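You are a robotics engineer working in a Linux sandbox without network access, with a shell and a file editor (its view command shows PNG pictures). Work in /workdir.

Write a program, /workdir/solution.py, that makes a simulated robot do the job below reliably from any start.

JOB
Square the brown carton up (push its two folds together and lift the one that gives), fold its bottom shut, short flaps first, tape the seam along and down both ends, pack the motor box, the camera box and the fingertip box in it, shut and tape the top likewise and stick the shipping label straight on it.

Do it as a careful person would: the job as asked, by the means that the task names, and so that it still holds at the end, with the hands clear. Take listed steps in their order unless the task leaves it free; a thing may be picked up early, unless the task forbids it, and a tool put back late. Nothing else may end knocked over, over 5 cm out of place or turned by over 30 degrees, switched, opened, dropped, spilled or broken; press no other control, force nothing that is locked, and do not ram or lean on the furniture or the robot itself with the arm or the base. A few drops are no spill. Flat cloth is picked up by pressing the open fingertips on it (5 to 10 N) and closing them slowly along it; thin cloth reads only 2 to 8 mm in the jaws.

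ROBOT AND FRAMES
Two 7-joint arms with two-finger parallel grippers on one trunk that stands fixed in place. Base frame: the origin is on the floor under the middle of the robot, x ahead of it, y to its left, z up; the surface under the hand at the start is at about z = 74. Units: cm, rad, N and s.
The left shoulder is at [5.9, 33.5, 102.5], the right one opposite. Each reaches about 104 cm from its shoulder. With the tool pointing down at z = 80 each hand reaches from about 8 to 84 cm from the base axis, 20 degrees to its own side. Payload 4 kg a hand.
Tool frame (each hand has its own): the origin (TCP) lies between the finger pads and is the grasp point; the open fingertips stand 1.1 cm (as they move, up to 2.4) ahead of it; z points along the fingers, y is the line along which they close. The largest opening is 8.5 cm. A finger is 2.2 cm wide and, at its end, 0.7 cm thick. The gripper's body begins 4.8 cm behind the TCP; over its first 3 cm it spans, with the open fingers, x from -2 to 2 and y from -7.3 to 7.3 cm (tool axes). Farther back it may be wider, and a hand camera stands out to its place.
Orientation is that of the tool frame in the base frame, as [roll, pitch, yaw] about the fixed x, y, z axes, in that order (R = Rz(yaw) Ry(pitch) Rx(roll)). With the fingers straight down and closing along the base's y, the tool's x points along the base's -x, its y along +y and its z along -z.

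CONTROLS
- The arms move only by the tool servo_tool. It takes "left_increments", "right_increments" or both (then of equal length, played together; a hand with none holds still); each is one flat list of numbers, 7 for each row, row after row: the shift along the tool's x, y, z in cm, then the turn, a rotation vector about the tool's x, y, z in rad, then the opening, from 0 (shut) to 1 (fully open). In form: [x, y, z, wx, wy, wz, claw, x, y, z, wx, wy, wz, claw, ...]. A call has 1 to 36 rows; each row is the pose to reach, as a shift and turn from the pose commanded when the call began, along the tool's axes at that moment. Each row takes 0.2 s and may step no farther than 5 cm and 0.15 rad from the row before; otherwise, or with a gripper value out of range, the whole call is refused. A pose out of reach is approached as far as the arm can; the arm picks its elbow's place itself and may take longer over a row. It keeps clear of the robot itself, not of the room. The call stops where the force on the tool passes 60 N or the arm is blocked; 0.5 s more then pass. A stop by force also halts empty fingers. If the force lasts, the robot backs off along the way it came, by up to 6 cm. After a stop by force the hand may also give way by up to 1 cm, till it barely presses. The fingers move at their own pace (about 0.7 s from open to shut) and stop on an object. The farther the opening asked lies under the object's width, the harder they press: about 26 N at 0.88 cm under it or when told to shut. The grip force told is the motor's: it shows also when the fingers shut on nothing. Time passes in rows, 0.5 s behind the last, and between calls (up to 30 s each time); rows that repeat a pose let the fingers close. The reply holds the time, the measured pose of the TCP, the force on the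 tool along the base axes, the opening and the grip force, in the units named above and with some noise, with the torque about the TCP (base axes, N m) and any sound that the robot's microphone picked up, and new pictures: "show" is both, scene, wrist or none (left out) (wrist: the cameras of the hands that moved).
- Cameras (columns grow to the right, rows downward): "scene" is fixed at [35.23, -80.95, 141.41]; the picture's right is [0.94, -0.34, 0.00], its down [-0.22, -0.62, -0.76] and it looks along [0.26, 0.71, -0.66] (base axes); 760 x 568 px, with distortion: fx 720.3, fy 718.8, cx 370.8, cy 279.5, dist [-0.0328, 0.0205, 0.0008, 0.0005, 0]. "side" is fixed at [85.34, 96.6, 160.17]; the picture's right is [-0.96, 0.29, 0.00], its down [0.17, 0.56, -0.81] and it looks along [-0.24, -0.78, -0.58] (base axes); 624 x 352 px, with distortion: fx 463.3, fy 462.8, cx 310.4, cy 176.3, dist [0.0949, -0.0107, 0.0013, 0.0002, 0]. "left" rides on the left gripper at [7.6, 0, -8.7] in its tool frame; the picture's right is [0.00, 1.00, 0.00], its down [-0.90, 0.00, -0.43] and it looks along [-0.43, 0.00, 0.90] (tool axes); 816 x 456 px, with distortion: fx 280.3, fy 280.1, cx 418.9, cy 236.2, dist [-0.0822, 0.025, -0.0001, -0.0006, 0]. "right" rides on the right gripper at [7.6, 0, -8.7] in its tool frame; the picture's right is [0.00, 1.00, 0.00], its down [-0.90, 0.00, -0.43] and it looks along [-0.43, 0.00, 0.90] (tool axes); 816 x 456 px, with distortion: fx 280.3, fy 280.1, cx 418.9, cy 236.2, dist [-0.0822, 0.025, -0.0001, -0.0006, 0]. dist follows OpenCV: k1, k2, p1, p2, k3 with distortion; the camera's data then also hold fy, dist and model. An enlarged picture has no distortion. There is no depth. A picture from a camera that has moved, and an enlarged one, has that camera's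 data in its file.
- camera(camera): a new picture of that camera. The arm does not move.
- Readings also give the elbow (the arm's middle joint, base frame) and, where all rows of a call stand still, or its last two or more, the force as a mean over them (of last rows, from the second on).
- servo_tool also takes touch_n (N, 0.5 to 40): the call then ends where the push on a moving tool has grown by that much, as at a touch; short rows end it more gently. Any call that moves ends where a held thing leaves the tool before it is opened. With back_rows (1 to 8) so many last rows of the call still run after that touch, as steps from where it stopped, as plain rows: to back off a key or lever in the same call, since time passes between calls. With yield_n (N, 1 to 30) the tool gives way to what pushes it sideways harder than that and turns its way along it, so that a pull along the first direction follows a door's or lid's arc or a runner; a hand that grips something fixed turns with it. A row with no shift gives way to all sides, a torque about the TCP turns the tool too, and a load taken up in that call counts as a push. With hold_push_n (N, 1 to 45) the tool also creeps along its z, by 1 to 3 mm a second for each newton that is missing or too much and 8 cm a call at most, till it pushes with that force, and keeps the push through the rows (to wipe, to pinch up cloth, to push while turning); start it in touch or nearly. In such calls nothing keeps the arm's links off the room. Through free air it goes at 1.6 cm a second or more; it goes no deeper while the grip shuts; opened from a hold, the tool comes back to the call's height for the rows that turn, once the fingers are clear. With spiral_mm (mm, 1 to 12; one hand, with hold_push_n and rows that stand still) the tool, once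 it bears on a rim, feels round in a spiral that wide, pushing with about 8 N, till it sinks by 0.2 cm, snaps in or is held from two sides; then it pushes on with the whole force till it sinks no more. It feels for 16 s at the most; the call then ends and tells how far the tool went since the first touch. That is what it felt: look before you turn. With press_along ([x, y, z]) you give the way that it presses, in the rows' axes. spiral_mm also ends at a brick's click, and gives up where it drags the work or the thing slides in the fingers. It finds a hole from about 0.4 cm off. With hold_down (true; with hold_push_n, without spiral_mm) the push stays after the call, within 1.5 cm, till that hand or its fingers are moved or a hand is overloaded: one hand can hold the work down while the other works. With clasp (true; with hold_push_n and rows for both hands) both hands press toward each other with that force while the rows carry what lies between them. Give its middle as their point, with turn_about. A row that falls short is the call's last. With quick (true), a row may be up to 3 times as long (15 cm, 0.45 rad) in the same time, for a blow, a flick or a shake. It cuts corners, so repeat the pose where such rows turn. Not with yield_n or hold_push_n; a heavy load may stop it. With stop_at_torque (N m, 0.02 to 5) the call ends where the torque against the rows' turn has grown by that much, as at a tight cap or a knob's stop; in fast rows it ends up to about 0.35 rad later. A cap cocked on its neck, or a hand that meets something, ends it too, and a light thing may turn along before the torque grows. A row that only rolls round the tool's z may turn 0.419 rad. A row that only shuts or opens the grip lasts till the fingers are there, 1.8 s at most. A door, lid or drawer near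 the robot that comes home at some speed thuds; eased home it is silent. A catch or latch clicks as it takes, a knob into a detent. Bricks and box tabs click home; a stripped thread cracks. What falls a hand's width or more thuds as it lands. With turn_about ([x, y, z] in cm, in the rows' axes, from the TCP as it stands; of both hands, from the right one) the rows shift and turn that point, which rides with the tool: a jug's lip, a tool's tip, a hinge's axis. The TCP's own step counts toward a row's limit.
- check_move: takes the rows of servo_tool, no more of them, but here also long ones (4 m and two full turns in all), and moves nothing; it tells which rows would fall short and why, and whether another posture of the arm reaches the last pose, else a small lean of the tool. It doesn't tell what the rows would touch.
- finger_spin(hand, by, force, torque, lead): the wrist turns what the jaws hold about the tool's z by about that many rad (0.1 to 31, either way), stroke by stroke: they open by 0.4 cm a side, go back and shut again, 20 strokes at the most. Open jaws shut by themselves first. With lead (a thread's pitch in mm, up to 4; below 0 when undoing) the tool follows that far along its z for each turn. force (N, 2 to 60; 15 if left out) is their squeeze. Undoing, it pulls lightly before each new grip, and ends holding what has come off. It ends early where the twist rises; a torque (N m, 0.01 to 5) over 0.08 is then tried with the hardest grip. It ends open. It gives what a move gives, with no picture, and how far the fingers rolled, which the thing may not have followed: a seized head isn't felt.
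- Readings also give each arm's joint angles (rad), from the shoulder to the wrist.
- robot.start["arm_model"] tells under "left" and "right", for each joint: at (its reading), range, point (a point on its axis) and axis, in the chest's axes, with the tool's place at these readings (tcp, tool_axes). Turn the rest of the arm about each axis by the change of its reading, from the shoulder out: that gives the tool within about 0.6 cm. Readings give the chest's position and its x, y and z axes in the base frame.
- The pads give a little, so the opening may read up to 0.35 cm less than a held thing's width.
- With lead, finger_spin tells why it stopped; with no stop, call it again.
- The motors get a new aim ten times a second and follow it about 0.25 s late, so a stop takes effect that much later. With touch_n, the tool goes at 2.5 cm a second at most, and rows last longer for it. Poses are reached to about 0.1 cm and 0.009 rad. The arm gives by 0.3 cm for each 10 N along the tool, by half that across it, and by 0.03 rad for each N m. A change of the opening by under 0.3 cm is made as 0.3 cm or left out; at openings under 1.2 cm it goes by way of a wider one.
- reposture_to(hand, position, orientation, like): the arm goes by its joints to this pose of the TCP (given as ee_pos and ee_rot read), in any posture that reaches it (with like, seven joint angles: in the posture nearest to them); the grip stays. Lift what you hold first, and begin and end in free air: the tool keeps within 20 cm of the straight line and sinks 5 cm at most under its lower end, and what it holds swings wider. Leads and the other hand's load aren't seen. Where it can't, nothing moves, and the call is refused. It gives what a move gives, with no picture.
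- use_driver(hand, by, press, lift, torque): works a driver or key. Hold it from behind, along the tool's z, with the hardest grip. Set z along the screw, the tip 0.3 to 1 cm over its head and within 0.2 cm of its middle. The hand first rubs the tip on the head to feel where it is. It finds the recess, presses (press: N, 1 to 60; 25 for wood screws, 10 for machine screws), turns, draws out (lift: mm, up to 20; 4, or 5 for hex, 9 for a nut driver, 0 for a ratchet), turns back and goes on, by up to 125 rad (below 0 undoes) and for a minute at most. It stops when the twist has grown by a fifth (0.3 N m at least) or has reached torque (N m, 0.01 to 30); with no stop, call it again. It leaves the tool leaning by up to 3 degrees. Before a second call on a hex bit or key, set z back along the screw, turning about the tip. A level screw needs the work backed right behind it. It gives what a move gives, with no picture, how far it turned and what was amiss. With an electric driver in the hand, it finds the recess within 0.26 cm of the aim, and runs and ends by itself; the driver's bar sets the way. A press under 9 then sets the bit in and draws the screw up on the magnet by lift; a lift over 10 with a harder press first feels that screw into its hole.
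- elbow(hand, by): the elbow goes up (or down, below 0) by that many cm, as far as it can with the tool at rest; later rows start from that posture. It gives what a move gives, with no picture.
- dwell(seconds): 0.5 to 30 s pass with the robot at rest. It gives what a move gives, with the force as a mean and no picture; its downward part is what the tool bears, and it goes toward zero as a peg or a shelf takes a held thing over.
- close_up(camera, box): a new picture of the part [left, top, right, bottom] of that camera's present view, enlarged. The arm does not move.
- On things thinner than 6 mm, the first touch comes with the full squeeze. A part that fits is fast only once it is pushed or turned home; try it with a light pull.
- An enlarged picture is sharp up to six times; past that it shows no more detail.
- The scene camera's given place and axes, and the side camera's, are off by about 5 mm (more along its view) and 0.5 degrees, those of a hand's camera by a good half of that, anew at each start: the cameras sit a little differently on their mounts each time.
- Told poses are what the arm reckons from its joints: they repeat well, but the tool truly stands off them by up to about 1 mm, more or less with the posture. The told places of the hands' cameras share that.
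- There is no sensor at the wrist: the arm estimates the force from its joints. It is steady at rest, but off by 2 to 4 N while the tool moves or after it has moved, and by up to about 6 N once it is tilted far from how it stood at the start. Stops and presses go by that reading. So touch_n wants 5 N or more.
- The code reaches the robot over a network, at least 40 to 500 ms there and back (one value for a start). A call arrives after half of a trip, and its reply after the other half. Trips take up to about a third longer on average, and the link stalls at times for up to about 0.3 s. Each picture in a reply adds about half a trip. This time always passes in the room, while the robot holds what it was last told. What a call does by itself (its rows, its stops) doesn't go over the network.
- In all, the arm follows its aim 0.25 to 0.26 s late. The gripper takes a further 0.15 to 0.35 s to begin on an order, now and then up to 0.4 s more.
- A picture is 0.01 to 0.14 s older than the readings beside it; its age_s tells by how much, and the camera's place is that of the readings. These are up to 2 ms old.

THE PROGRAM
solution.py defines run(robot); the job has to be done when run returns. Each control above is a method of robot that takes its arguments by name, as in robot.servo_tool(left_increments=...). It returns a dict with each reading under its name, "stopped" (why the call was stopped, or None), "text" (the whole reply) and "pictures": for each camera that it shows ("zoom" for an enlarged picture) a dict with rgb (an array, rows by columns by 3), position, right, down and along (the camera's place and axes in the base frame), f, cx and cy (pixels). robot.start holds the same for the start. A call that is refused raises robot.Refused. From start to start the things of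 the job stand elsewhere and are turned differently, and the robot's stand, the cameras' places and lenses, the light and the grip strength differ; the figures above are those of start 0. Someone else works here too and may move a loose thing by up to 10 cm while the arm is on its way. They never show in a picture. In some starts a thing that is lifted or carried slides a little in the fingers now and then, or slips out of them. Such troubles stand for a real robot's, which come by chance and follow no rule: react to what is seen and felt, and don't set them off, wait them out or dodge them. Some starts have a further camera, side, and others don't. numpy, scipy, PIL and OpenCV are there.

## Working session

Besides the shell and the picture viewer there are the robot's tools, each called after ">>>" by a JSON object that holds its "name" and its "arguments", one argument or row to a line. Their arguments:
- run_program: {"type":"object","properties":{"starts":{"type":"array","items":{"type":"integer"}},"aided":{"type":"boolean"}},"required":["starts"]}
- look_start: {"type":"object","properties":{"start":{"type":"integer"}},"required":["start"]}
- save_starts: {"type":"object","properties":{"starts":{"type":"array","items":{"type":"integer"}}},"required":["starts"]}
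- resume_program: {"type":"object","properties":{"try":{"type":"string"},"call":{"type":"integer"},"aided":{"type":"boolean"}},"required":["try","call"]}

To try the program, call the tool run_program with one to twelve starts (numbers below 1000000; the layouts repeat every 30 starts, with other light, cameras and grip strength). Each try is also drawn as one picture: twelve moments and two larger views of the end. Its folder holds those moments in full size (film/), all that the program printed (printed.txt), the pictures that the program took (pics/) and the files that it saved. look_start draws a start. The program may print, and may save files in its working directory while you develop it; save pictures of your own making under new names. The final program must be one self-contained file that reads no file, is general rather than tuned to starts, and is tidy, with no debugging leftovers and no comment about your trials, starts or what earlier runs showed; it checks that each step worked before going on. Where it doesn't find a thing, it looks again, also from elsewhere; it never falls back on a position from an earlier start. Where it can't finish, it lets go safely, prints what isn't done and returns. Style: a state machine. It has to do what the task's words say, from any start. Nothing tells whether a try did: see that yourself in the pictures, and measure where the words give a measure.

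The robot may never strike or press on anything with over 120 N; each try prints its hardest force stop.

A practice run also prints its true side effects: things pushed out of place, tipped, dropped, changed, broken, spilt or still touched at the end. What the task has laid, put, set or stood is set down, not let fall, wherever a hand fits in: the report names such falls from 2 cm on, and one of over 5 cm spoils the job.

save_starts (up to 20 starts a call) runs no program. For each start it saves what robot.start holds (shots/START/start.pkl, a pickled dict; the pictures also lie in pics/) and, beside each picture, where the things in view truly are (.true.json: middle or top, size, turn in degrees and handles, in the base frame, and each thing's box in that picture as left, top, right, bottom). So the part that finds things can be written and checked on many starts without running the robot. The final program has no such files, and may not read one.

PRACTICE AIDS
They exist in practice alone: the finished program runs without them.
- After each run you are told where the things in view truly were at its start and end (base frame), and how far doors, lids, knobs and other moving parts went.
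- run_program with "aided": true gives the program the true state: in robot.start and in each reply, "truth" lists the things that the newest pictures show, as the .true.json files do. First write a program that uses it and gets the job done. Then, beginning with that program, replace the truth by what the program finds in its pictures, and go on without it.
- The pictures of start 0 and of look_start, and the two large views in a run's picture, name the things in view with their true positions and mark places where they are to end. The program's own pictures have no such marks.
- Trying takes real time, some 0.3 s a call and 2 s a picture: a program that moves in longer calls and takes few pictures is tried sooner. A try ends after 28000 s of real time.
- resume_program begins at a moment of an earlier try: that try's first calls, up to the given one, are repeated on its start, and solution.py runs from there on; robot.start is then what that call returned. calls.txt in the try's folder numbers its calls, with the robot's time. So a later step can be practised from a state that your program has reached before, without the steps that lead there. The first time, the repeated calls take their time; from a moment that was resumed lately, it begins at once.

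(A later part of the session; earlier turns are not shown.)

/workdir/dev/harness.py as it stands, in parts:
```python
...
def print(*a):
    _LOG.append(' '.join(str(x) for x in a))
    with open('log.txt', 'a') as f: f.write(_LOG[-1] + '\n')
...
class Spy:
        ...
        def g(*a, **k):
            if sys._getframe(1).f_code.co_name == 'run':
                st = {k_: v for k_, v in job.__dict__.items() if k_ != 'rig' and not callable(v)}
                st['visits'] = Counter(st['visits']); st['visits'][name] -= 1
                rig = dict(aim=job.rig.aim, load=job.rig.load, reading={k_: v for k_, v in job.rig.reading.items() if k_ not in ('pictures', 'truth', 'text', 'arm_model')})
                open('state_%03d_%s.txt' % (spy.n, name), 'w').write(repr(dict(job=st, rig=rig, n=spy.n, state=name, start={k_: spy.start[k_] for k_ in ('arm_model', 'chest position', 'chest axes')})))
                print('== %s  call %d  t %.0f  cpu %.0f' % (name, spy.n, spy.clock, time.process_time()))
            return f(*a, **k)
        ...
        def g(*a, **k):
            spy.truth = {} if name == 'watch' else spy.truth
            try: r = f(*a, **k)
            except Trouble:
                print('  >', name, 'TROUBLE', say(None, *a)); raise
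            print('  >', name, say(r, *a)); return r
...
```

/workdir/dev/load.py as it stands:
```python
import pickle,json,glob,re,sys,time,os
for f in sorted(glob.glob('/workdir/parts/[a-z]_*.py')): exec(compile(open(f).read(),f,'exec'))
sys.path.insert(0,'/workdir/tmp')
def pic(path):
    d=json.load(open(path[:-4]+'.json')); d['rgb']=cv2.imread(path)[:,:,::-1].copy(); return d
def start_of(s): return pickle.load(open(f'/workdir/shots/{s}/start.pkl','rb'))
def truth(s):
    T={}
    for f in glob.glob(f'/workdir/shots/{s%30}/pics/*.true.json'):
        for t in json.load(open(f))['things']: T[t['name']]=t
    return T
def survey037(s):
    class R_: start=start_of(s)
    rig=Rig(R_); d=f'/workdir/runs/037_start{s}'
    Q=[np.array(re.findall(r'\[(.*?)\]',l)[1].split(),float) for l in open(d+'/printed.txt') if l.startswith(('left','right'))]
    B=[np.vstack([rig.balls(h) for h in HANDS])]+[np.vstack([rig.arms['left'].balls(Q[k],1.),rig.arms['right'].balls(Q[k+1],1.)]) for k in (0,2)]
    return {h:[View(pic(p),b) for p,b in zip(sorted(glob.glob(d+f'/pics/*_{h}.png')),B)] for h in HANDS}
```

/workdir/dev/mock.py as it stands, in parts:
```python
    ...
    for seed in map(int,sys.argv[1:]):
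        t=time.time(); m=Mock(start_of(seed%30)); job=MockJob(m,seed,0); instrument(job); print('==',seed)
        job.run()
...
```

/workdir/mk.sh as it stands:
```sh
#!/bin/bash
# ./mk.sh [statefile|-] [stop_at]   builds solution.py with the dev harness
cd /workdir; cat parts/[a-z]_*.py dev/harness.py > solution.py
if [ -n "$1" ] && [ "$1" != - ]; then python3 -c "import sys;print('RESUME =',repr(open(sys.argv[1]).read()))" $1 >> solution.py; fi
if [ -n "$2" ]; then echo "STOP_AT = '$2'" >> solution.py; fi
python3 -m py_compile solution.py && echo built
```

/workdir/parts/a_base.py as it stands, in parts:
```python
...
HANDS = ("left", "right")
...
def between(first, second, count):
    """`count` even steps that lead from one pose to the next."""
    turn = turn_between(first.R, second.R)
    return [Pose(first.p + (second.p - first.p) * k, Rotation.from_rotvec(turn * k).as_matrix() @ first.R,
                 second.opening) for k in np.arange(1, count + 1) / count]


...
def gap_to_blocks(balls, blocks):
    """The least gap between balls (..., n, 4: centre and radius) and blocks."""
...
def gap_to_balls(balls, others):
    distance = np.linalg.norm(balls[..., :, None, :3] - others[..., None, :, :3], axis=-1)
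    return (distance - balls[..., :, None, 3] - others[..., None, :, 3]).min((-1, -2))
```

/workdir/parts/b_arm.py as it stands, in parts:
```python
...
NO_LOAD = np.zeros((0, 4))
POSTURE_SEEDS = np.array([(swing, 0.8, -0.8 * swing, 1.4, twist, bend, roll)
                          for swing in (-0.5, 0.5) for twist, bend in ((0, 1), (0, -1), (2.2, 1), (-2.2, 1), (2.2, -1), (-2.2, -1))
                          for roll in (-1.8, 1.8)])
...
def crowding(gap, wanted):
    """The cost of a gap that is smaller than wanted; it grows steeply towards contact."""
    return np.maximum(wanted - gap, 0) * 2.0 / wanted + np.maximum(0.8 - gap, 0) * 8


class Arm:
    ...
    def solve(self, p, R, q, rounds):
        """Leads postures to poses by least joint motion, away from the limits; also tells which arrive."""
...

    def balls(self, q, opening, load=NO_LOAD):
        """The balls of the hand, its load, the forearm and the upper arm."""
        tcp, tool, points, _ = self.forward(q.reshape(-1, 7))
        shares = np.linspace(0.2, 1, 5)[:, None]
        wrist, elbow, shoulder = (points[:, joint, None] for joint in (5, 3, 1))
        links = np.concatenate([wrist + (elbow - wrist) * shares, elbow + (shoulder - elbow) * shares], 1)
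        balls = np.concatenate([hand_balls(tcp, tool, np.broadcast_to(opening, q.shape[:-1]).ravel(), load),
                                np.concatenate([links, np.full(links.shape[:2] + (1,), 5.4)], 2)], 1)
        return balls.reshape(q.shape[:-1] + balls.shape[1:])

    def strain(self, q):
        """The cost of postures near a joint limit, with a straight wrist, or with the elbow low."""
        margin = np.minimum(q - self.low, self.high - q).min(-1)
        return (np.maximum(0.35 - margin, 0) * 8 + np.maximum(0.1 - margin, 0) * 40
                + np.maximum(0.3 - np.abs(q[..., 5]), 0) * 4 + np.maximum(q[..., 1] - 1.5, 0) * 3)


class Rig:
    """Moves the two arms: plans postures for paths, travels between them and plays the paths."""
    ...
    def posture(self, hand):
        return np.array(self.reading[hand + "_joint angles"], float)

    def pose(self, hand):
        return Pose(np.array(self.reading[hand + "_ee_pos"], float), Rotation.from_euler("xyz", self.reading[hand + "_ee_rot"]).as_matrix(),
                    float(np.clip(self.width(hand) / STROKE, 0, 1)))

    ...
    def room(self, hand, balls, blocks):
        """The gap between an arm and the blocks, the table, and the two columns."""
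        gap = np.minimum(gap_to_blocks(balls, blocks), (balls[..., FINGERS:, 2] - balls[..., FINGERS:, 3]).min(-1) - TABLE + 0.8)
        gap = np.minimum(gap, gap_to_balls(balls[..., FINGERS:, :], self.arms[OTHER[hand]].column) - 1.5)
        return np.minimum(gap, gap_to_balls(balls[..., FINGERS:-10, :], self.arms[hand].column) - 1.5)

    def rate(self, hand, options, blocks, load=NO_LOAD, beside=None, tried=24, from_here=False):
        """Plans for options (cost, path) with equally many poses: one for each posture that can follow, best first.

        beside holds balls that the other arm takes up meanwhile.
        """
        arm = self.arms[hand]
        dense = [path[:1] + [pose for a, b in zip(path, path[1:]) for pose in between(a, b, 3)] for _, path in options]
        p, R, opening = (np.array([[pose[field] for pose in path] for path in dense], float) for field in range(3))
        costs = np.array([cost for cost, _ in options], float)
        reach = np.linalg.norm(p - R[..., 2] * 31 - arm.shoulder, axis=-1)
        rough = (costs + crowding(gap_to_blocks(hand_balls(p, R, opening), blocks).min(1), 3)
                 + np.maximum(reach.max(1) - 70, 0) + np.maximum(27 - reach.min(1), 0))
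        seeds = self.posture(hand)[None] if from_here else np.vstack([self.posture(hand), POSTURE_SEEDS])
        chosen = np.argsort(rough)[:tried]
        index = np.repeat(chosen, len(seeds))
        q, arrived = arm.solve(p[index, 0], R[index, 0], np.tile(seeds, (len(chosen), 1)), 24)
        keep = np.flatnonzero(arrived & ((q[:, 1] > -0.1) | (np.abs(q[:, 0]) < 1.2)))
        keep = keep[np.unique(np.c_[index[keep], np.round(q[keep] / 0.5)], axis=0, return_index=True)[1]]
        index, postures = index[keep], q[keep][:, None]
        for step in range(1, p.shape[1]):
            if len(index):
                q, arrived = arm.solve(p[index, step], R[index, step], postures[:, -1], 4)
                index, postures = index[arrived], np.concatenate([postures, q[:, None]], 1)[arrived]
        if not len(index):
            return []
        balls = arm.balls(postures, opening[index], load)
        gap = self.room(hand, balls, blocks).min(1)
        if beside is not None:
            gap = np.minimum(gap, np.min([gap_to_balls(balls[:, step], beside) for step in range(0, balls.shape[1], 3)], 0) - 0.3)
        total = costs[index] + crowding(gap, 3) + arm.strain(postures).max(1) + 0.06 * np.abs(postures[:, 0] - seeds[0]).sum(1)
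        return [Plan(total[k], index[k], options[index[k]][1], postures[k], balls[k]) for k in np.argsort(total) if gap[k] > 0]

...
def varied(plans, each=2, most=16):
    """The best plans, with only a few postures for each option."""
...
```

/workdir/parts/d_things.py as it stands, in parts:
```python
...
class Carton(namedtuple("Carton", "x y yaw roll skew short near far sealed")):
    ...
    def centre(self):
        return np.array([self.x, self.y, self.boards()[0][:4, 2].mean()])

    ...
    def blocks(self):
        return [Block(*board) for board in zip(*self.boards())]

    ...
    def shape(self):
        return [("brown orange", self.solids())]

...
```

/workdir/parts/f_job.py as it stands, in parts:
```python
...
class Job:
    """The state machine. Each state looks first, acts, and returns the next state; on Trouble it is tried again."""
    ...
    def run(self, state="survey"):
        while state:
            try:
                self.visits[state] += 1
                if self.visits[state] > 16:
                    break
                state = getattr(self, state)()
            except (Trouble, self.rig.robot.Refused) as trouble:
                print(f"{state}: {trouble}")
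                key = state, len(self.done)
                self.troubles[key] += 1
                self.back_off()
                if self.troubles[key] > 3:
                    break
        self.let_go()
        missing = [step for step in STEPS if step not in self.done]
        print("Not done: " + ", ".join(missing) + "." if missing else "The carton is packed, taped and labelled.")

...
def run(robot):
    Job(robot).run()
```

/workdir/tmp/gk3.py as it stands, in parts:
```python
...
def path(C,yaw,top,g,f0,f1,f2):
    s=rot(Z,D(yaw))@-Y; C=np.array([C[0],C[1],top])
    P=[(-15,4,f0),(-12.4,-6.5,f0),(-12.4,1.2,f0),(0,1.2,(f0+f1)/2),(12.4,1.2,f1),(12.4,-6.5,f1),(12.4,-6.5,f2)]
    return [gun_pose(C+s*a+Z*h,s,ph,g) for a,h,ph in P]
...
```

```bash
cd /workdir && cat src/e3.py; cat runs/015*/printed.txt | cut -c1-200 | head -40; sed -n 151,260p runs/039_start17/log.txt | cut -c1-220
```

```text
def run(robot):
    b=Bot(robot)
    def see(t,pr=1):
        b.cam('scene'); T=b.truth
        print(t,'%.0f'%b.last['clock'],np.round(b.force('right'),1),T['brown carton left wall']['now'],T['brown carton back wall']['now'],T['brown carton']['centre'],T['brown carton']['tilt'])
    p=b.cmd['left'][0].copy()
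    b.move(left=[(p+Y*2+Z*.5,),(p+Y*4+Z*8,),(p+Z*25,)],v=2); see('left off')
    c=b.truth['brown carton']['centre']; cx=c[0]; yl=c[1]+11; yh=c[1]-11
    def Rr(y,z,t,back=0):
        zr=np.array([0,np.sin(D(t)),-np.cos(D(t))]); R=frame(zr,-X); return (np.array([cx,y,z])-zr*(2.4-back)+R[:,0]*1.1,R,0)
    def arc(th,pre,dz=0):
        t=-np.interp(th,[2,90],[6,35]); a=D(th*.45)
        return Rr(yh-18.2*np.cos(D(th))+pre*np.cos(a),74.3+18.2*np.sin(D(th))+.35-pre*np.sin(a)*.6+dz,t,1.0)
    zl=unit([.7,-.25,-.75]); RL=frame(zl,Y); tp=np.array([cx-14.3+1.0,c[1]-2,74.4+.9])-zl*2.4
    goto(b,'left',(tp-X*6+Z*15,RL),(tp,RL))
    b.move(left=[(tp-X*3+Z*2,),(tp+Z*.5,)],v=2); b.move(left=(tp-Z*.8,),v=.3,hold=2); print(b.force('left'))
    b.move(right=[arc(25,-3,8),arc(25,-3,-.5)],v=2)
    for top in (100,120,135):
        b.move(right=[arc(t,.1,-.5) for t in range(30,top+1,5)],v=1); see(top)
        b.note(b.r.dwell(seconds=5))
        for th in range(top-15,20,-15):
            b.move(right=[arc(th+10,-.3,-.3),arc(th+5,-.5,-.3),arc(th,-.5,-.3)],v=1,hold=3); see(th)
        b.move(right=arc(25,-3,-.5),hold=3); see('free')
left off 116 [-1.2 -0.2  0.7] 28.0 152.0 [44.6, -17.6, 74.2] 0
goto left 1.66 [ 1.01  0.88 -1.05  1.78  1.56  1.5   0.61] [ 1.06  1.07 -0.7   1.83  1.81  1.23  0.38]
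[-0.8  4.1 13.8]
100 139 [-0.3 -2.4  1.8] 101.7 78.3 [44.5, -17.6, 74.2] 0
85 148 [-0.1 -1.6  1.3] 84.3 95.7 [44.5, -17.6, 74.2] 0
70 151 [-0.9 -2.3  1.5] 68.8 111.2 [44.5, -17.6, 74.2] 0
55 154 [-0.7 -1.2  1.3] 52.8 127.2 [44.5, -17.6, 74.2] 0
40 157 [-0.2  0.5  1.8] 40.8 139.2 [44.5, -17.6, 74.2] 0
25 161 [1.  0.2 0.7] 40.8 139.2 [44.5, -17.6, 74.2] 0
free 163 [ 0.6 -1.6  0.3] 40.8 139.2 [44.5, -17.6, 74.2] 0
120 173 [-1.8 -0.3  1.4] 121.7 58.3 [44.6, -17.6, 74.2] 0
105 182 [-0.8 -2.1  0.5] 104.6 75.4 [44.6, -17.6, 74.2] 0
90 185 [-1.3 -0.9  1.4] 89.4 90.6 [44.6, -17.6, 74.2] 0
75 188 [-0.7 -1.4 -0.1] 73.9 106.1 [44.6, -17.6, 74.2] 0
60 191 [ 0.8 -0.2  0.9] 64.6 115.4 [44.6, -17.6, 74.2] 0
45 194 [-0.6 -0.7  1. ] 64.6 115.4 [44.6, -17.6, 74.2] 0
30 197 [-1.1 -0.7  1.3] 64.6 115.4 [44.6, -17.6, 74.2] 0
free 199 [-0.4 -1.4 -0.1] 64.6 115.4 [44.6, -17.6, 74.2] 0
135 210 [-2.1 -8.9 11.5] 135.0 45.0 [44.6, -17.5, 74.2] 0
120 219 [-0.2 -0.3  0.5] 119.6 60.4 [44.6, -17.5, 74.2] 0
105 222 [ 0.  -0.8  0.4] 104.4 75.6 [44.6, -17.5, 74.2] 0
90 225 [-0.6 -1.4 -0.8] 93.4 86.6 [44.6, -17.5, 74.2] 0
75 228 [-0.7  0.3  1.1] 93.4 86.6 [44.6, -17.5, 74.2] 0
60 232 [-0.3 -0.9  0.7] 93.4 86.6 [44.6, -17.5, 74.2] 0
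45 235 [ 0.4 -0.6  1.1] 93.4 86.6 [44.6, -17.5, 74.2] 0
30 238 [-0.7 -0.7  0.2] 93.3 86.7 [44.6, -17.5, 74.2] 0
free 240 [ 0.5 -0.4  0.3] 93.3 86.7 [44.6, -17.5, 74.2] 0
  #101 pic29 left
  #102 pic30 right
  > confirm 
  #103 296s carry:3 S l[51.3, 0.8, 83.8] F[2.0, -0.0, 2.0] w4.28 r[47.3, -31.8, 83.5] F[0.0, 3.0, 3.0] w4.28 
  #104 298s carry:4 S l[51.1, -1.8, 83.8] F[1.0, 11.0, 3.0] w4.36 r[47.7, -29.1, 83.5] F[-0.0, -7.0, 5.0] w4.36 
  #105 305s carry:6 S l[50.6, -8.3, 89.1] F[1.0, 10.0, 1.0] w4.32 r[50.1, -35.8, 89.1] F[2.0, -8.0, 1.0] w4.36 
  #106 306s carry:7 S l[50.7, -8.3, 88.5] F[1.0, 10.0, 4.0] w4.36 r[50.1, -35.8, 88.5] F[-0.0, -7.0, 7.0] w4.40 
  #107 308s carry:8 S l[50.4, -5.6, 88.6] F[0.0, -3.0, -0.0] w4.28 r[50.2, -38.5, 88.5] F[1.0, 4.0, 1.0] w4.28 
  #108 310s carry:9 S l[50.4, -5.2, 101.5] F[-0.0, -2.0, 0.0] w4.28 r[50.0, -39.0, 101.5] F[1.0, 3.0, 1.0] w4.28 
== turn  call 108  t 310  cpu 31
  #109 314s watch:3 repo l[43.7, 1.2, 109.9] F[2.0, -2.0, 0.0] w4.28 
  #110 316s watch:3 repo r[46.0, -36.6, 116.9] F[-1.0, 1.0, 0.0] w4.28 
  #111 pic31 left
  #112 pic32 right
  > agreement 0.97 Carton(50.2 -22.2 0.0 90.0 88.3 0.0 0.0 0.0 0.0)
  > watch Carton(50.2 -22.2 0.0 90.0 88.3 0.0 0.0 0.0 0.0) true ([50.1, -22.0, 88.2], 0.0, 'bbf:-1 btf:0 bw:90 fbf:0 ftf:0 lbf:1 ltf:1 lw:90 rbf:-1 rtf:-0 rw:90')
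== fold_short  call 112  t 316  cpu 32
  #113 319s watch:3 repo r[46.2, -36.9, 116.8] F[-1.0, 0.0, 2.0] w4.28 
  #114 pic33 left
  #115 pic34 right
  > agreement 0.98 Carton(50.2 -22.2 0.0 90.0 88.3 -0.5 0.0 0.0 0.0)
  > watch Carton(50.2 -22.2 0.0 90.0 88.3 -0.5 0.0 0.0 0.0) true ([50.1, -22.0, 88.2], 0.0, 'bbf:-1 bw:90 fbf:0 lbf:1 ltf:1 lw:90 rbf:-1 rtf:-0 rw:90')
  > plan left #0 cost 0.3
  #116 330s fold_short:7 repo l[50.2, -6.6, 110.3] F[0.0, -2.0, 1.0] w4.28 
  > plan right #0 cost 0.1
  #117 332s fold_short:7 repo r[50.1, -37.8, 110.3] F[-0.0, 2.0, 2.0] w4.28 
  #118 334s fold_short:7 S l[50.2, -6.5, 110.3] F[-0.0, -2.0, 1.0] w0.00 r[50.2, -37.9, 110.4] F[0.0, 3.0, 1.0] w0.00 
  #119 pic35 left
  #120 pic36 right
  > confirm 
  #121 336s fold_short:8 S l[50.2, -6.5, 100.3] F[-0.0, -1.0, 1.0] w0.00 r[50.2, -37.8, 100.3] F[1.0, 3.0, 2.0] w0.00 
  #122 341s fold_short:9 S l[50.1, -14.8, 89.7] F[-2.0, -3.0, 4.0] w0.00 r[50.2, -29.7, 89.5] F[2.0, 2.0, 3.0] w0.00 
  #123 344s fold_short:11 S l[50.2, -14.4, 112.1] F[0.0, -2.0, -1.0] w0.00 r[50.2, -30.0, 112.2] F[1.0, 1.0, 0.0] w0.00 
== fold_short  call 123  t 344  cpu 33
  #124 347s watch:3 repo l[46.2, -7.5, 116.9] F[-0.0, -1.0, -1.0] w0.00 
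  #125 348s watch:3 repo r[46.3, -36.9, 116.9] F[-0.0, 1.0, 2.0] w0.00 
  #126 pic37 left
  #127 pic38 right
  > agreement 0.98 Carton(50.2 -22.1 0.0 90.0 88.3 81.4 0.0 0.0 0.0)
  > watch Carton(50.2 -22.1 0.0 90.0 88.3 81.4 0.0 0.0 0.0) true ([50.1, -22.2, 88.2], 0.0, 'bbf:-1 btf:0 bw:90 fbf:0 ftf:1 lbf:83 ltf:1 lw:90 rbf:84 rtf:-0 rw:90')
== fold_bottom  call 127  t 348  cpu 33
  > plan left #0 cost 0.9
  #128 354s fold_bottom:6 repo l[50.6, -32.8, 137.6] F[2.0, 1.0, 2.0] w0.00 
  #129 359s fold_bottom:6 repo l[36.5, -20.4, 110.2] F[1.0, 1.0, 2.0] w0.00 
  > plan right #0 cost 0.9
  #130 364s fold_bottom:6 repo r[63.3, -24.0, 110.4] F[1.0, 0.0, 0.0] w0.00 
  #131 365s fold_bottom:6 S l[36.5, -20.4, 110.2] F[1.0, 1.0, 2.0] w0.00 r[63.3, -24.0, 110.4] F[0.0, 2.0, 1.0] w0.00 
  #132 pic39 left
  #133 pic40 right
  > confirm 
  #134 367s fold_bottom:7 S l[36.5, -20.3, 101.2] F[2.0, 1.0, 2.0] w0.00 r[63.3, -24.0, 101.4] F[1.0, 1.0, 2.0] w0.00 
  #135 370s fold_bottom:8 S l[43.6, -21.1, 100.1] F[-5.0, 2.0, 1.0] w0.00 r[61.0, -24.4, 101.2] F[7.0, -1.0, 2.0] w0.00 STOP stopped in row 13 (right hand): the arm was blocked; the commanded pose is now the measured one
fold_bottom: stopped in row 13 (right hand): the arm was blocked; the commanded pose is now the measured one
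  #136 372s back_off:8 S l[43.0, -20.6, 110.7] F[1.0, -0.0, -0.0] w0.00 
  #137 374s back_off:8 S r[60.2, -24.7, 110.9] F[-0.0, 0.0, 2.0] w0.00 
== fold_bottom  call 137  t 374  cpu 34
  #138 378s watch:3 repo l[50.5, -1.7, 113.3] F[-1.0, -2.0, -1.0] w0.00 
  #139 383s watch:3 repo r[46.3, -36.9, 116.9] F[1.0, 1.0, 0.0] w0.00 
  #140 pic41 left
  #141 pic42 right
  > agreement 0.97 Carton(51.0 -22.0 -5.0 90.0 88.3 81.4 8.4 6.3 0.0)
  > watch Carton(51.0 -22.0 -5.0 90.0 88.3 81.4 8.4 6.3 0.0) true ([51.0, -22.0, 88.2], -6.0, 'bbf:8 btf:2 bw:90 fbf:8 lbf:83 ltf:1 lw:90 rbf:84 rtf:0 rw:90')
  > plan left #0 cost 0.8
  #142 388s fold_bottom:6 repo l[51.3, -1.6, 111.0] F[-0.0, 0.0, -1.0] w0.00 
  #143 390s fold_bottom:6 repo l[44.8, -9.2, 111.5] F[1.0, 1.0, 0.0] w0.00 
  #144 392s fold_bottom:6 repo l[37.5, -18.9, 110.2] F[1.0, 1.0, 1.0] w0.00 
  > plan right #0 cost 0.7
  #145 397s fold_bottom:6 repo r[63.8, -24.9, 110.3] F[2.0, -0.0, 1.0] w0.00 
  #146 398s fold_bottom:6 S l[37.4, -19.0, 110.1] F[1.0, 1.0, 1.0] w0.00 r[63.8, -25.0, 110.5] F[1.0, 1.0, 1.0] w0.00 
  #147 pic43 left
  #148 pic44 right
  > confirm 
  #149 400s fold_bottom:7 S l[37.4, -19.0, 101.1] F[1.0, 1.0, 3.0] w0.00 r[63.8, -25.0, 101.4] F[0.0, -1.0, 2.0] w0.00 
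  #150 404s fold_bottom:8 S l[44.4, -20.4, 100.5] F[-7.0, 2.0, 2.0] w0.00 r[61.2, -25.3, 101.3] F[6.0, -2.0, 1.0] w0.00 STOP stopped in row 13 (right hand): the arm was blocked; the commanded pose is now the measured one
fold_bottom: stopped in row 13 (right hand): the arm was blocked; the commanded pose is now the measured one
  #151 406s back_off:8 S l[43.6, -19.9, 110.5] F[1.0, 1.0, 2.0] w0.00 
  #152 408s back_off:8 S r[60.4, -25.6, 110.9] F[0.0, 1.0, 2.0] w0.00 
== fold_bottom  call 152  t 408  cpu 35
  #153 412s watch:3 repo l[53.2, -1.6, 113.4] F[-0.0, -2.0, -0.0] w0.00 
  #154 417s watch:3 repo r[45.8, -36.3, 116.8] F[1.0, 0.0, 1.0] w0.00 
  #155 pic45 left
  #156 pic46 right
  > agreement 0.97 Carton(51.8 -22.0 -10.2 90.0 88.3 81.4 8.7 8.2 0.0)
  > watch Carton(51.8 -22.0 -10.2 90.0 88.3 81.4 8.7 8.2 0.0) true ([51.8, -22.1, 88.2], -11.0, 'bbf:8 btf:3 bw:90 fbf:9 lbf:82 ltf:1 lw:90 rbf:84 rtf:0 rw:90')
  > plan left #0 cost 0.8
  #157 422s fold_bottom:6 repo l[38.6, -17.8, 110.2] F[0.0, 2.0, 1.0] w0.00 
  > plan right #0 cost 0.8
  #158 427s fold_bottom:6 repo r[64.4, -26.1, 110.4] F[0.0, 1.0, 1.0] w0.00 
  #159 428s fold_bottom:6 S l[38.6, -17.8, 110.3] F[1.0, 1.0, 0.0] w0.00 r[64.3, -26.2, 110.4] F[-1.0, 1.0, 1.0] w0.00 
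  #160 pic47 left
  #161 pic48 right
  > confirm 
  #162 430s fold_bottom:7 S l[38.5, -17.8, 101.2] F[-0.0, 1.0, 1.0] w0.00 r[64.3, -26.2, 101.5] F[-0.0, 1.0, 2.0] w0.00 
  #163 433s fold_bottom:8 S l[45.4, -19.9, 100.6] F[-7.0, 4.0, 4.0] w0.00 r[61.6, -26.3, 101.4] F[5.0, -2.0, 2.0] w0.00 STOP stopped in row 13 (right hand): the arm was blocked; the commanded pose is now the measured one
fold_bottom: stopped in row 13 (right hand): the arm was blocked; the commanded pose is now the measured one
  #164 436s back_off:8 S l[44.8, -19.2, 110.5] F[0.0, -0.0, -1.0] w0.00 
  #165 437s back_off:8 S r[60.8, -26.6, 110.9] F[0.0, 1.0, 0.0] w0.00 
== fold_bottom  call 165  t 437  cpu 36
  #166 441s watch:3 repo l[55.8, -2.0, 113.4] F[-1.0, -2.0, -1.0] w0.00 
  #167 446s watch:3 repo r[45.4, -35.8, 116.9] F[1.0, -0.0, 1.0] w0.00 
  #168 pic49 left
  #169 pic50 right
  > agreement 0.98 Carton(52.6 -22.4 -15.4 90.0 88.3 81.4 9.1 8.9 0.0)
  > watch Carton(52.6 -22.4 -15.4 90.0 88.3 81.4 9.1 8.9 0.0) true ([52.6, -22.4, 88.2], -16.0, 'bbf:9 btf:4 bw:90 fbf:9 lbf:82 ltf:1 lw:90 rbf:84 rtf:0 rw:90')
  > plan left #0 cost 0.8
  #170 451s fold_bottom:6 repo l[39.8, -17.0, 110.3] F[1.0, 1.0, 1.0] w0.00 
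  > plan right #0 cost 0.7
  #171 456s fold_bottom:6 repo r[64.7, -27.6, 110.3] F[-0.0, 1.0, 1.0] w0.00 
  #172 457s fold_bottom:6 S l[39.8, -17.0, 110.1] F[1.0, 1.0, 1.0] w0.00 r[64.6, -27.7, 110.5] F[0.0, 1.0, 2.0] w0.00 
  #173 pic51 left
```

View /workdir/runs/039_start17/film.png

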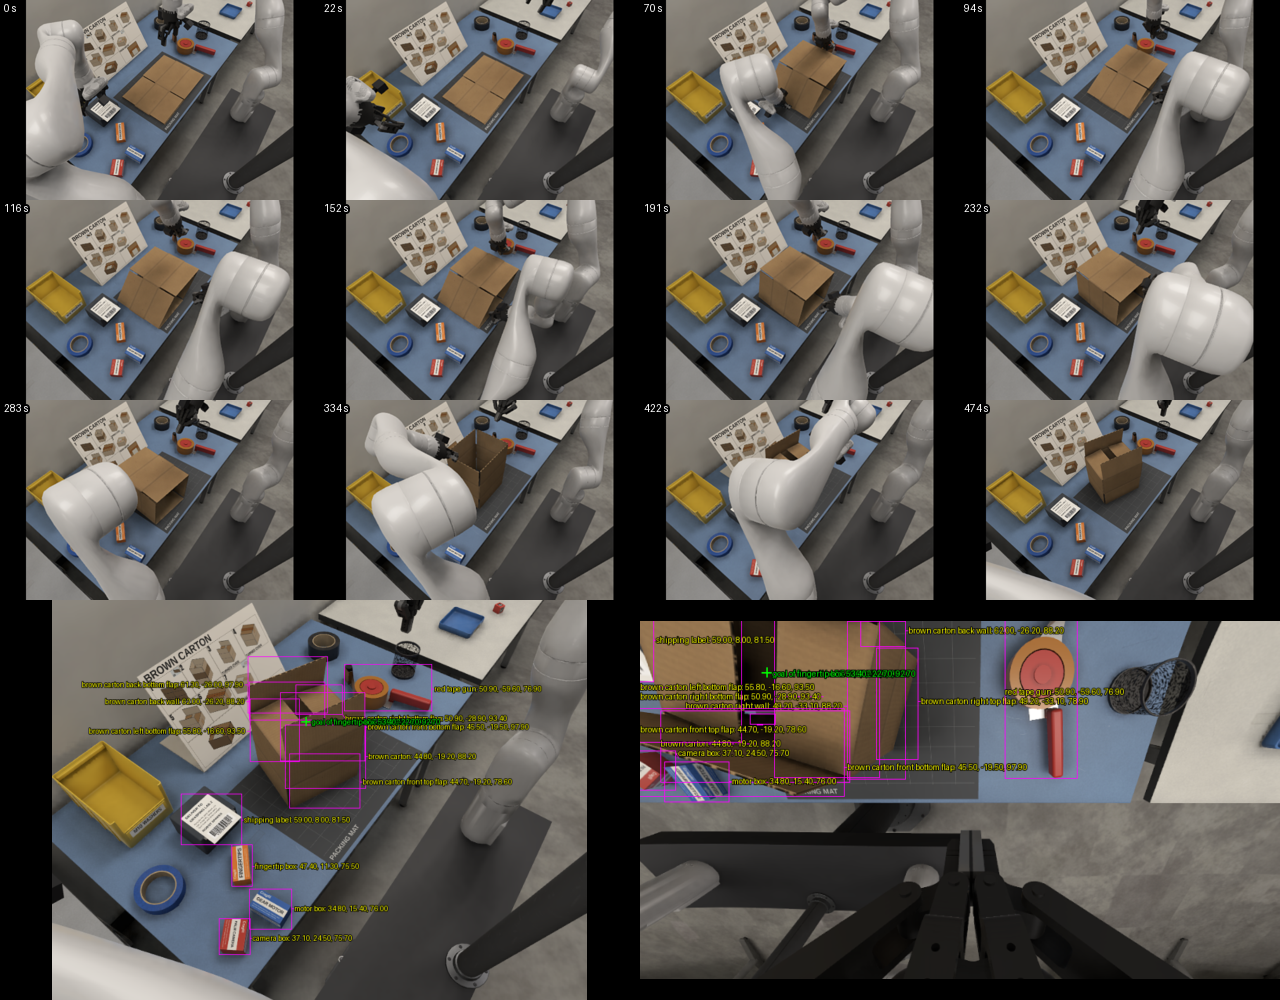

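```bash
cd /workdir; cat tmp/mockA.txt tmp/mockB.txt | uniq | grep -v "^Not done" | tail -n +45; cat tmp/lay.py; python3 tmp/lay.py | head -40
```

```text
== 22
square: the arms have no way to square the carton
   
   sim 90 s, 36 calls, cpu 18
== 24
square: the arms have no way to square the carton
   
   sim 93 s, 38 calls, cpu 18
== 26
The carton is packed, taped and labelled.
   @90(48,-24) @0(44,-26) @-90(46,-26) turn.r8:7.4 tape.r0:7.0
   sim 816 s, 300 calls, cpu 64
== 28
open_up: the two arms have no way to do it
   
   sim 57 s, 27 calls, cpu 11
== 1
square: the arms have no way to square the carton
   
   sim 87 s, 37 calls, cpu 16
== 3
tape: the arms have no way to tape the carton
   square.l12:8.7 @90(52,-26)
   sim 235 s, 86 calls, cpu 37
== 5
open_up: the two arms have no way to do it
   
   sim 58 s, 26 calls, cpu 10
== 7
tape: the arms have no way to tape the carton
   @90(52,-22) tape.l11:10.7 @0(50,-24) @-90(52,-24) hand_over.r28:6.3
   sim 715 s, 257 calls, cpu 76
== 9
tape: the arms have no way to tape the carton
   @90(52,-22) tape.l11:8.5 @0(50,-20) @-90(54,-18)
   sim 659 s, 234 calls, cpu 70
== 11
The carton is packed, taped and labelled.
   square.l9:5.5 @90(50,-26) @0(44,-26) @-90(46,-26) pack.r0:5.3 tape.r0:7.0
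   sim 810 s, 295 calls, cpu 63
== 13
open_up: the two arms have no way to do it
   
   sim 55 s, 26 calls, cpu 10
== 15
open_up: the two arms have no way to do it
   
   sim 58 s, 27 calls, cpu 9
== 17
The carton is packed, taped and labelled.
   @90(50,-20) @0(46,-22) @-90(50,-22)
   sim 817 s, 289 calls, cpu 58
== 19
The carton is packed, taped and labelled.
   open_up.r0:4.7 @90(48,-22) @0(44,-24) @-90(48,-18) tape.r0:4.1
   sim 868 s, 305 calls, cpu 73
== 21
open_up: the two arms have no way to do it
   
   sim 56 s, 26 calls, cpu 11
== 23
Traceback (most recent call last):
  File "/workdir/dev/mock.py", line 85, in <module>
    job.run()
    ~~~~~~~^^
  File "/workdir/parts/f_job.py", line 32, in run
    state = getattr(self, state)()
  File "/workdir/dev/mock.py", line 48, in survey
    s.places,s.carton,mt=layout(s.seed); g=s.places['gun']; rg=np.random.default_rng(s.seed)
                         ~~~~~~^^^^^^^^
  File "/workdir/dev/mock.py", line 34, in layout
    mt={0:(63.5,32),1:(48.5,22),5:(48.5,17),14:(58.5,22),19:(53.5,32)}[s%30]
       ~~~~~~~~~~~~~~~~~~~~~~~~~~~~~~~~~~~~~~~~~~~~~~~~~~~~~~~~~~~~~~~^^^^^^
KeyError: 23
import json,glob,pickle,numpy as np,cv2
def truth(s):
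    T={}
    for f in glob.glob(f'/workdir/shots/{s}/pics/*.true.json'):
        for t in json.load(open(f))['things']: T[t['name']]=t
    return T
if __name__=='__main__':
    for s in range(30):
        T=truth(s); g=lambda n:(('%5.1f %5.1f %4.0f'%(*T[n]['centre'][:2],T[n]['yaw'])) if n in T else ' '*16)
        print('%2d'%s,'|'.join(g(n) for n in ('brown carton','masking tape','red tape gun','label feeder','motor box','camera box','fingertip box')))
    print(sorted({n for s in range(30) for n in truth(s) if 'carton' not in n}))
 0  61.8 -15.9  -95|                |                | 68.2  16.1  -83| 43.8   5.2  -66| 43.2  29.3  -32| 45.1  17.0   45
 1  38.8 -23.9  -76|                | 40.9 -64.6   10| 54.1   5.1  -98| 30.2   0.0  -42| 30.6  15.7  136| 39.3   7.1   89
 2  56.8  -9.1 -109| 63.5  32.0  -90|                | 66.6  13.0  -90| 50.8  25.7  130| 39.9  20.6    4| 61.8  22.4  180
 3  59.2 -23.9  -88| 63.5  22.0  -90|                | 66.6   3.0  -90| 39.1   3.6 -106| 43.4  16.1  116| 51.5  -2.5   63
 4  45.9  -9.4 -106| 53.5  37.0  -90|                | 50.0  18.0  -88| 41.4  39.0 -169| 37.5  28.1   19| 34.8  16.7   -3
 5  41.4 -24.5  -79|                |                | 51.7   0.6  -85| 36.3   6.5   38| 44.8  17.2   98| 38.1  -4.6  -24
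 6  52.1 -26.3  -96| 63.5  17.0  -90|                | 67.7  -0.6  -56| 39.3  -1.8  -77| 49.5   2.5  138| 52.8  -8.2 -162
 7  62.0 -17.2 -109| 68.5  27.0  -90|                |                | 51.1   2.2 -108| 54.7  18.5  121| 62.1   2.8   98
 8  60.7 -20.6  -94| 63.5  22.0  -90|                | 66.7  -0.9  -95| 42.6  -2.2  -47| 44.3  13.9  -29| 52.8  -2.0  -92
 9  57.5  -5.9  -90| 68.5  37.0  -90| 60.9 -49.6   10|                | 55.3  27.1  -87| 44.5  23.4  170| 46.4  12.9  -37
10  42.5 -10.9  -90| 53.5  32.0  -90|                | 56.6  13.0  -90| 34.6  29.6   46| 28.1   7.8  -62| 42.6  16.1 -121
11  36.3 -21.3  -92| 53.5  22.0  -90|                | 56.1  -2.4  -95| 33.4   4.5   90| 41.6  19.5   35| 47.2   9.6    7
12  51.0 -23.7  -83| 63.5  22.0  -90|                | 69.6   6.0  -83| 40.4  -1.1    7| 47.6   9.0   12| 54.3  -0.4   90
13  42.5 -15.9  -90| 53.5  27.0  -90|                | 56.6   8.0  -90| 30.8   0.1  112| 29.5  16.9    8| 42.0  16.0 -117
14  52.0 -25.6  -82|                | 50.9 -64.6   10|                | 44.7  -4.2  102| 32.6  12.3   59| 41.0  12.9   88
15  42.5 -15.9  -90| 53.5  27.0  -90|                | 56.6   8.0  -90| 43.5   4.9 -115| 30.6  16.2    2| 41.1  18.8   78
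16  35.4 -11.0  -85| 53.5  32.0  -90|                | 56.2  14.1  -83| 30.2   6.5  -48| 40.0  26.5  129| 42.8  12.6  118
17  47.5 -15.9  -90| 58.5  27.0  -90|                | 61.6   8.0  -90| 34.8  15.4 -173| 37.1  24.5  124| 47.4  11.3  -44
18  40.2 -11.1  -93| 53.5  37.0  -90|                | 58.2  15.0 -106| 32.5  12.9 -176| 42.6  31.3   10| 33.5  22.3  -31
19  42.1 -11.9  -80|                |                | 56.3  12.1  -77| 33.7  23.0    0| 36.1   5.2 -113| 43.4  16.2   57
20  48.6 -19.6  -92| 63.5  22.0  -90|                |                | 37.1   8.0  -82| 50.1  12.0  -98| 52.5   1.1 -172
21  47.5 -20.9  -90| 58.5  22.0  -90|                | 61.6   3.0  -90| 33.8  16.3  133| 49.1  10.2  -54| 47.2  -4.9   34
22  41.7 -20.8  -69| 53.5  17.0  -90| 45.9 -69.6   10| 58.8   0.3  -97| 30.7  -2.8   20| 40.6  13.4  158| 44.9   3.4   12
23  63.1 -25.3 -124|                | 60.9 -64.6   10|                | 48.2  -2.7  -65| 46.5   7.4 -158| 58.0  -3.4 -127
24  49.0 -21.3  -97| 58.5  22.0  -90|                | 60.6   1.2  -77| 38.4  -3.6   33| 47.3  10.3   52| 36.6  10.4  112
25  42.0 -13.2  -89| 58.5  32.0  -90|                | 61.6  14.9  -70| 40.6  14.0   15| 47.7   5.9   94| 48.5  29.1  101
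26  47.1 -20.7  -92| 53.5  27.0  -90|                | 56.6   8.0  -90| 28.0   2.8   -9| 42.0  16.6   97| 44.7   0.6   85
27  44.6 -20.9  -87| 48.5  22.0  -90|                | 51.3   6.8  -80| 28.1   3.4   68| 37.2  18.8   96| 38.2   2.0   56
28  42.5 -10.9  -90| 53.5  32.0  -90|                | 56.6  13.0  -90| 32.2   6.7   94| 39.4  26.4   67| 30.9  19.4   66
29  45.1 -19.7  -99| 58.5  27.0  -90|                | 62.3  10.8  -79| 37.3   1.9 -164| 39.4  25.4  -99| 49.4  15.1 -128
['camera box', 'fingertip box', 'label feeder', 'leaflet', 'masking tape', 'motor box', 'parts bin', 'red tape gun', 'shipping label']
```

```bash
cd /workdir && python3 - <<'EOF'
import re
s=open('parts/b_arm.py').read()
old=s[s.index("        seeds = self.posture(hand)[None] if from_here"):s.index("        if not len(index):\n            return []")]
new='''        index, postures = arm.follow(p, R, np.argsort(rough)[:tried], np.vstack([self.posture(hand), POSTURE_SEEDS]))
'''
s=s.replace(old,new).replace("np.abs(postures[:, 0] - seeds[0]).sum(1)","np.abs(postures[:, 0] - self.posture(hand)).sum(1)").replace(", from_here=False","")
s=s.replace('''    def balls(self, q, opening, load=NO_LOAD):
''','''    def follow(self, p, R, chosen, seeds):
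        """The different ways to follow the chosen ones of some paths: each way's path number and its postures."""
        index = np.repeat(chosen, len(seeds))
        q, arrived = self.solve(p[index, 0], R[index, 0], np.tile(seeds, (len(chosen), 1)), 24)
        keep = np.flatnonzero(arrived & ((q[:, 1] > -0.1) | (np.abs(q[:, 0]) < 1.2)))
        keep = keep[np.unique(np.c_[index[keep], np.round(q[keep] / 0.5)], axis=0, return_index=True)[1]]
        index, postures = index[keep], q[keep][:, None]
        for step in range(1, p.shape[1]):
            if len(index):
                q, arrived = self.solve(p[index, step], R[index, step], postures[:, -1], 4)
                index, postures = index[arrived], np.concatenate([postures, q[:, None]], 1)[arrived]
        return index, postures

    def balls(self, q, opening, load=NO_LOAD):
''',1)
open('parts/b_arm.py','w').write(s)
s=open('dev/mock.py').read()
s=s.replace("14:(58.5,22),","14:(58.5,22),23:(68.5,22),")
s=s.replace("if __name__=='__main__':",'''_rate=Rig.rate
def rate_why(rig,hand,options,blocks,load=NO_LOAD,beside=None,tried=24):
    P=_rate(rig,hand,options,blocks,load,beside,tried)
    who=[f.name for f in traceback.extract_stack() if f.name in Job.__dict__][-1:]
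    W=os.environ.get('WHY')
    if W and who and who[0] in W.split(',') and (not P or P[0].cost>float(os.environ.get('WLIM',5))):
        arm=rig.arms[hand]; dense=[path[:1]+[pose for a,b in zip(path,path[1:]) for pose in between(a,b,3)] for _,path in options]
        p,R,op=(np.array([[pose[f] for pose in path] for path in dense],float) for f in range(3))
        index,Q=arm.follow(p,R,np.arange(len(options)),POSTURE_SEEDS)
        reach=np.linalg.norm(p-R[...,2]*31-arm.shoulder,axis=-1)
        if not len(index): print('   why',who,hand,'no IK; reach',reach.min(1).max().round(),reach.max(1).min().round()); return P
        B=arm.balls(Q,op[index],load); g=rig.room(hand,B,blocks); gb=np.min([gap_to_balls(B[:,k],beside) for k in range(0,B.shape[1],3)],0)-.3 if beside is not None else np.full(len(g),99)
        k=(crowding(np.minimum(g.min(1),gb),3)+arm.strain(Q).max(1)).argmin(); st=g[k].argmin()
        G=np.array([gap_to_blocks(B[k,st][:,None],[b]) for b in blocks]); bi,ba=np.unravel_index(G.argmin(),G.shape)
        print('   why',who,hand,'cost',P and round(P[0].cost,1),'opt',index[k],'gap %.1f step %.1f'%(g[k,st],st/3),'block %.1f'%G.min(),blocks[bi].centre.round(),(2*blocks[bi].half).round(),'ball',ba,B[k,st,ba].round(),'beside %.1f strain %.1f'%(gb[k],arm.strain(Q[k]).max()),'reach %.0f-%.0f'%(reach[index[k]].min(),reach[index[k]].max()), Q[k][arm.strain(Q[k]).argmax()].round(1))
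    return P
Rig.rate=rate_why
if __name__=='__main__':''')
s=s.replace("        job.run()\n","        job.troubles=type('T',(Counter,),{'__missing__':lambda s,k:9})()\n        if os.environ.get('STOP'): setattr(job,os.environ['STOP'],lambda:None)\n        job.run()\n")
s=s.replace("print('==',seed)","print('==',seed,end=' ')")
open('dev/mock.py','w').write(s)
EOF
sed -i 's/print("Not done: " + ", ".join(missing) + "." if missing else/print("Not done: " + ", ".join(missing) + "." if missing else/' parts/f_job.py
for a in "4 5 10 13 15 1" "21 28 22 24 3 11"; do (OMP_NUM_THREADS=1 STOP=turn WHY=open_up,square,place_flat LIM=99 python3 dev/mock.py $a 2>&1 | grep -v "^Not done\|sim \|^ *$" | sed 's/Not done.*//' > tmp/o_${a:0:1}.txt &) ; done; sleep 75; cat tmp/o_4.txt tmp/o_2.txt
```

```text
== 4    why ['open_up'] left cost [] opt 1 gap -2.0 step 8.7 block -2.0 [50. 18. 78.] [11. 12.  8.] ball 28 [46. 12. 81.  2.] beside 99.0 strain 0.0 reach 42-52 [ 1.2  0.8  1.2  1.7  2.2 -1.3 -1.3]
   why ['open_up'] right cost [] opt 0 gap -0.1 step 15.0 block -0.1 [ 49. -48.  77.] [10. 10.  6.] ball 6 [ 47. -43.  80.   1.] beside 99.0 strain 0.0 reach 41-53 [-0.6  0.5 -0.7  1.8  0.5  1.  -1.9]
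open_up: the two arms have no way to do it
== 5    why ['open_up'] left cost [] opt 1 gap -1.4 step 12.3 block -1.4 [49.  0. 82.] [11.  9.  0.] ball 31 [44. -3. 82.  2.] beside 99.0 strain 0.0 reach 45-60 [ 1.4  1.   1.2  1.3  2.1 -1.4 -1.8]
open_up: the two arms have no way to do it
== 10    why ['open_up'] left cost [] opt 0 gap -0.3 step 8.7 block -0.3 [54. 13. 82.] [11.  9.  0.] ball 32 [46. 10. 81.  2.] beside 99.0 strain 0.0 reach 45-55 [-0.   0.9 -1.3  1.5 -2.3 -1.2  0.3]
   why ['open_up'] right cost 6.6 opt 0 gap 0.2 step 15.0 block 0.2 [ 49. -53.  77.] [10. 10.  6.] ball 6 [ 47. -47.  80.   1.] beside 99.0 strain 0.0 reach 41-51 [ 0.6  0.6  1.2  1.9  2.5 -1.   2.4]
open_up: the two arms have no way to do it
== 13    why ['open_up'] right cost [] opt 0 gap -0.1 step 15.0 block -0.1 [ 49. -58.  77.] [10. 10.  6.] ball 6 [ 45. -53.  80.   1.] beside 99.0 strain 0.0 reach 41-48 [-1.   0.6 -1.   1.8  0.7  1.1 -1.9]
open_up: the two arms have no way to do it
== 15    why ['open_up'] right cost [] opt 0 gap -0.1 step 15.0 block -0.1 [ 49. -58.  77.] [10. 10.  6.] ball 6 [ 45. -53.  80.   1.] beside 99.0 strain 0.0 reach 41-48 [-1.   0.6 -1.   1.8  0.7  1.1 -1.9]
open_up: the two arms have no way to do it
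== 1 square: the arms have no way to square the carton
== 21    why ['open_up'] left cost [] opt 1 gap -1.3 step 9.0 block -1.3 [59.  3. 82.] [11.  9.  0.] ball 31 [53. -2. 81.  2.] beside 99.0 strain 0.0 reach 52-65 [ 1.   0.9  0.6  1.1  2.6 -1.3 -1.9]
   why ['open_up'] right cost [] opt 0 gap -0.1 step 15.0 block -0.1 [ 54. -63.  77.] [10. 10.  6.] ball 6 [ 53. -58.  80.   1.] beside 99.0 strain 0.0 reach 49-55 [ 0.2  0.7  1.   1.6  2.5 -1.1  2.5]
open_up: the two arms have no way to do it
== 28    why ['open_up'] left cost [] opt 1 gap -1.3 step 9.0 block -1.3 [54. 13. 82.] [11.  9.  0.] ball 31 [49.  9. 81.  2.] beside 99.0 strain 0.0 reach 44-55 [ 0.9  0.6  0.6  1.5  2.7 -1.1 -1.8]
   why ['open_up'] right cost 8.3 opt 0 gap 0.1 step 15.0 block 0.1 [ 49. -53.  77.] [10. 10.  6.] ball 6 [ 48. -47.  80.   1.] beside 99.0 strain 0.0 reach 42-52 [ 0.5  0.6  1.1  1.8  2.6 -1.   2.3]
open_up: the two arms have no way to do it
== 22 square: the arms have no way to square the carton
== 24 square: the arms have no way to square the carton
== 3 
== 11    why ['square'] left cost 5.5 opt 9 gap 0.4 step 14.0 block 3.9 [ -4.   0. 125.] [  7.   7. 110.] ball 38 [  7.  -9. 121.   5.] beside 99.0 strain 0.0 reach 52-53 [ 1.2  0.9 -0.8  1.6 -1.8 -1.3 -2.2]
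```

```bash
cd /workdir && python3 - <<'EOF'
s=open('dev/mock.py').read()
s=s.replace("if __name__=='__main__':",'''_pair=Rig.pair
def pair_why(plans):
    b=_pair(plans)
    who=[f.name for f in traceback.extract_stack() if f.name in Job.__dict__][-1:]
    if b is None and who[0] in os.environ.get('WHY','').split(',') and all(plans.values()):
        g,l,r=max(((gap_to_balls(l.balls,r.balls).min(),l,r) for l,r in product(*(varied(plans[h]) for h in HANDS))),key=lambda t:t[0])
        k=gap_to_balls(l.balls,r.balls).argmin(); d=np.linalg.norm(l.balls[k,:,None,:3]-r.balls[k,None,:,:3],axis=-1)-l.balls[k,:,None,3]-r.balls[k,None,:,3]
        i,j=np.unravel_index(d.argmin(),d.shape); print('   pair',who,'gap %.1f step %.1f'%(g,k/3),'opts',l.index,r.index,'costs %.1f %.1f'%(l.cost,r.cost),'balls',i,j,l.balls[k,i].round())
    return b
Rig.pair=staticmethod(pair_why)
if __name__=='__main__':''')
open('dev/mock.py','w').write(s)
EOF
OMP_NUM_THREADS=1 STOP=turn WHY=open_up,square,place_flat WLIM=0 LIM=99 python3 dev/mock.py 1 24 2>&1 | grep -v "^Not done\|sim \|^ *$" | sed 's/Not done.*//'
```

```text
== 1    why ['place_flat'] left cost 0.3 opt 0 gap 4.8 step 3.0 block 9.5 [30.  0. 76.] [8. 4. 4.] ball 32 [39. -8. 86.  2.] beside 99.0 strain 0.0 reach 59-62 [ 0.7  0.9 -0.8  1.2 -2.5 -1.2 -0.4]
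   why ['place_flat'] right cost 0.5 opt 0 gap 4.8 step 2.7 block 9.6 [ 44. -63.  77.] [10. 10.  6.] ball 19 [ 40. -48.  83.   2.] beside 99.0 strain 0.0 reach 35-41 [-1.   0.6 -1.   2.  -2.5 -0.9 -0.6]
   why ['open_up'] left cost 1.6 opt 1 gap 1.4 step 8.7 block 1.4 [52.  6. 82.] [11.  9.  0.] ball 31 [43. -0. 82.  2.] beside 99.0 strain 0.0 reach 42-57 [ 1.4  0.9  1.2  1.5  2.2 -1.3 -1.7]
   why ['open_up'] right cost 1.4 opt 0 gap 1.1 step 15.0 block 1.1 [ 44. -63.  77.] [10. 10.  6.] ball 6 [ 42. -56.  80.   1.] beside 99.0 strain 0.0 reach 38-46 [ 0.   0.4  0.6  1.9 -0.2  0.8 -0.9]
   why ['square'] left cost 1.7 opt 8 gap 0.8 step 12.0 block 0.8 [ 33. -22.  78.] [ 9. 17.  0.] ball 12 [ 26. -22.  78.   1.] beside 99.0 strain 0.0 reach 48-50 [ 1.4  0.7 -0.5  1.7 -1.8 -1.1 -2.2]
   why ['square'] right cost 1.3 opt 0 gap 1.3 step 2.0 block 1.3 [ 44. -63.  77.] [10. 10.  6.] ball 6 [ 42. -57.  82.   1.] beside 99.0 strain 0.0 reach 39-47 [-0.9  0.4 -0.6  1.8  0.5  0.9 -1.6]
   pair ['square'] gap -4.5 step 10.0 opts 12 0 costs 8.7 1.3 balls 41 38 [ 29.   2. 120.   5.]
square: the arms have no way to square the carton
== 24    why ['place_flat'] left cost 0.3 opt 0 gap 4.8 step 3.0 block 7.8 [38. -4. 76.] [8. 4. 4.] ball 32 [ 40. -12.  86.   2.] beside 99.0 strain 0.0 reach 63-66 [ 0.6  1.  -0.8  0.9 -2.4 -1.3 -0.3]
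   why ['place_flat'] right cost 0.5 opt 0 gap 4.8 step 3.0 block 9.1 [ 54. -63.  77.] [10. 10.  6.] ball 19 [ 45. -49.  83.   2.] beside 99.0 strain 0.0 reach 39-43 [-0.9  0.6 -1.   1.9 -2.5 -0.9 -0.6]
   why ['open_up'] left cost 1.0 opt 0 gap 2.1 step 2.0 block 2.1 [58.  1. 82.] [11.  9.  0.] ball 14 [51. -8. 83.  2.] beside 99.0 strain 0.0 reach 51-61 [ 1.1  0.8  0.7  1.3  2.5 -1.2  1.2]
   why ['open_up'] right cost 1.5 opt 0 gap 1.1 step 15.0 block 1.1 [ 54. -63.  77.] [10. 10.  6.] ball 6 [ 47. -58.  80.   1.] beside 99.0 strain 0.0 reach 43-50 [ 0.3  0.7  1.1  1.8 -0.6  1.  -0.6]
   why ['square'] left cost 2.3 opt 8 gap 0.8 step 2.0 block 0.8 [ 37. -23.  78.] [ 9. 17.  0.] ball 12 [ 31. -23.  78.   1.] beside 99.0 strain 0.0 reach 49-51 [ 1.2  0.8 -0.6  1.7  1.4  1.2  1. ]
   why ['square'] right cost 1.1 opt 0 gap 1.6 step 2.0 block 1.6 [ 54. -63.  77.] [10. 10.  6.] ball 6 [ 47. -59.  82.   1.] beside 99.0 strain 0.0 reach 43-49 [-0.7  0.5 -0.4  1.7  0.5  1.  -1.5]
   pair ['square'] gap -2.4 step 10.0 opts 12 0 costs 8.7 1.1 balls 41 39 [ 30.   4. 120.   5.]
square: the arms have no way to square the carton
```

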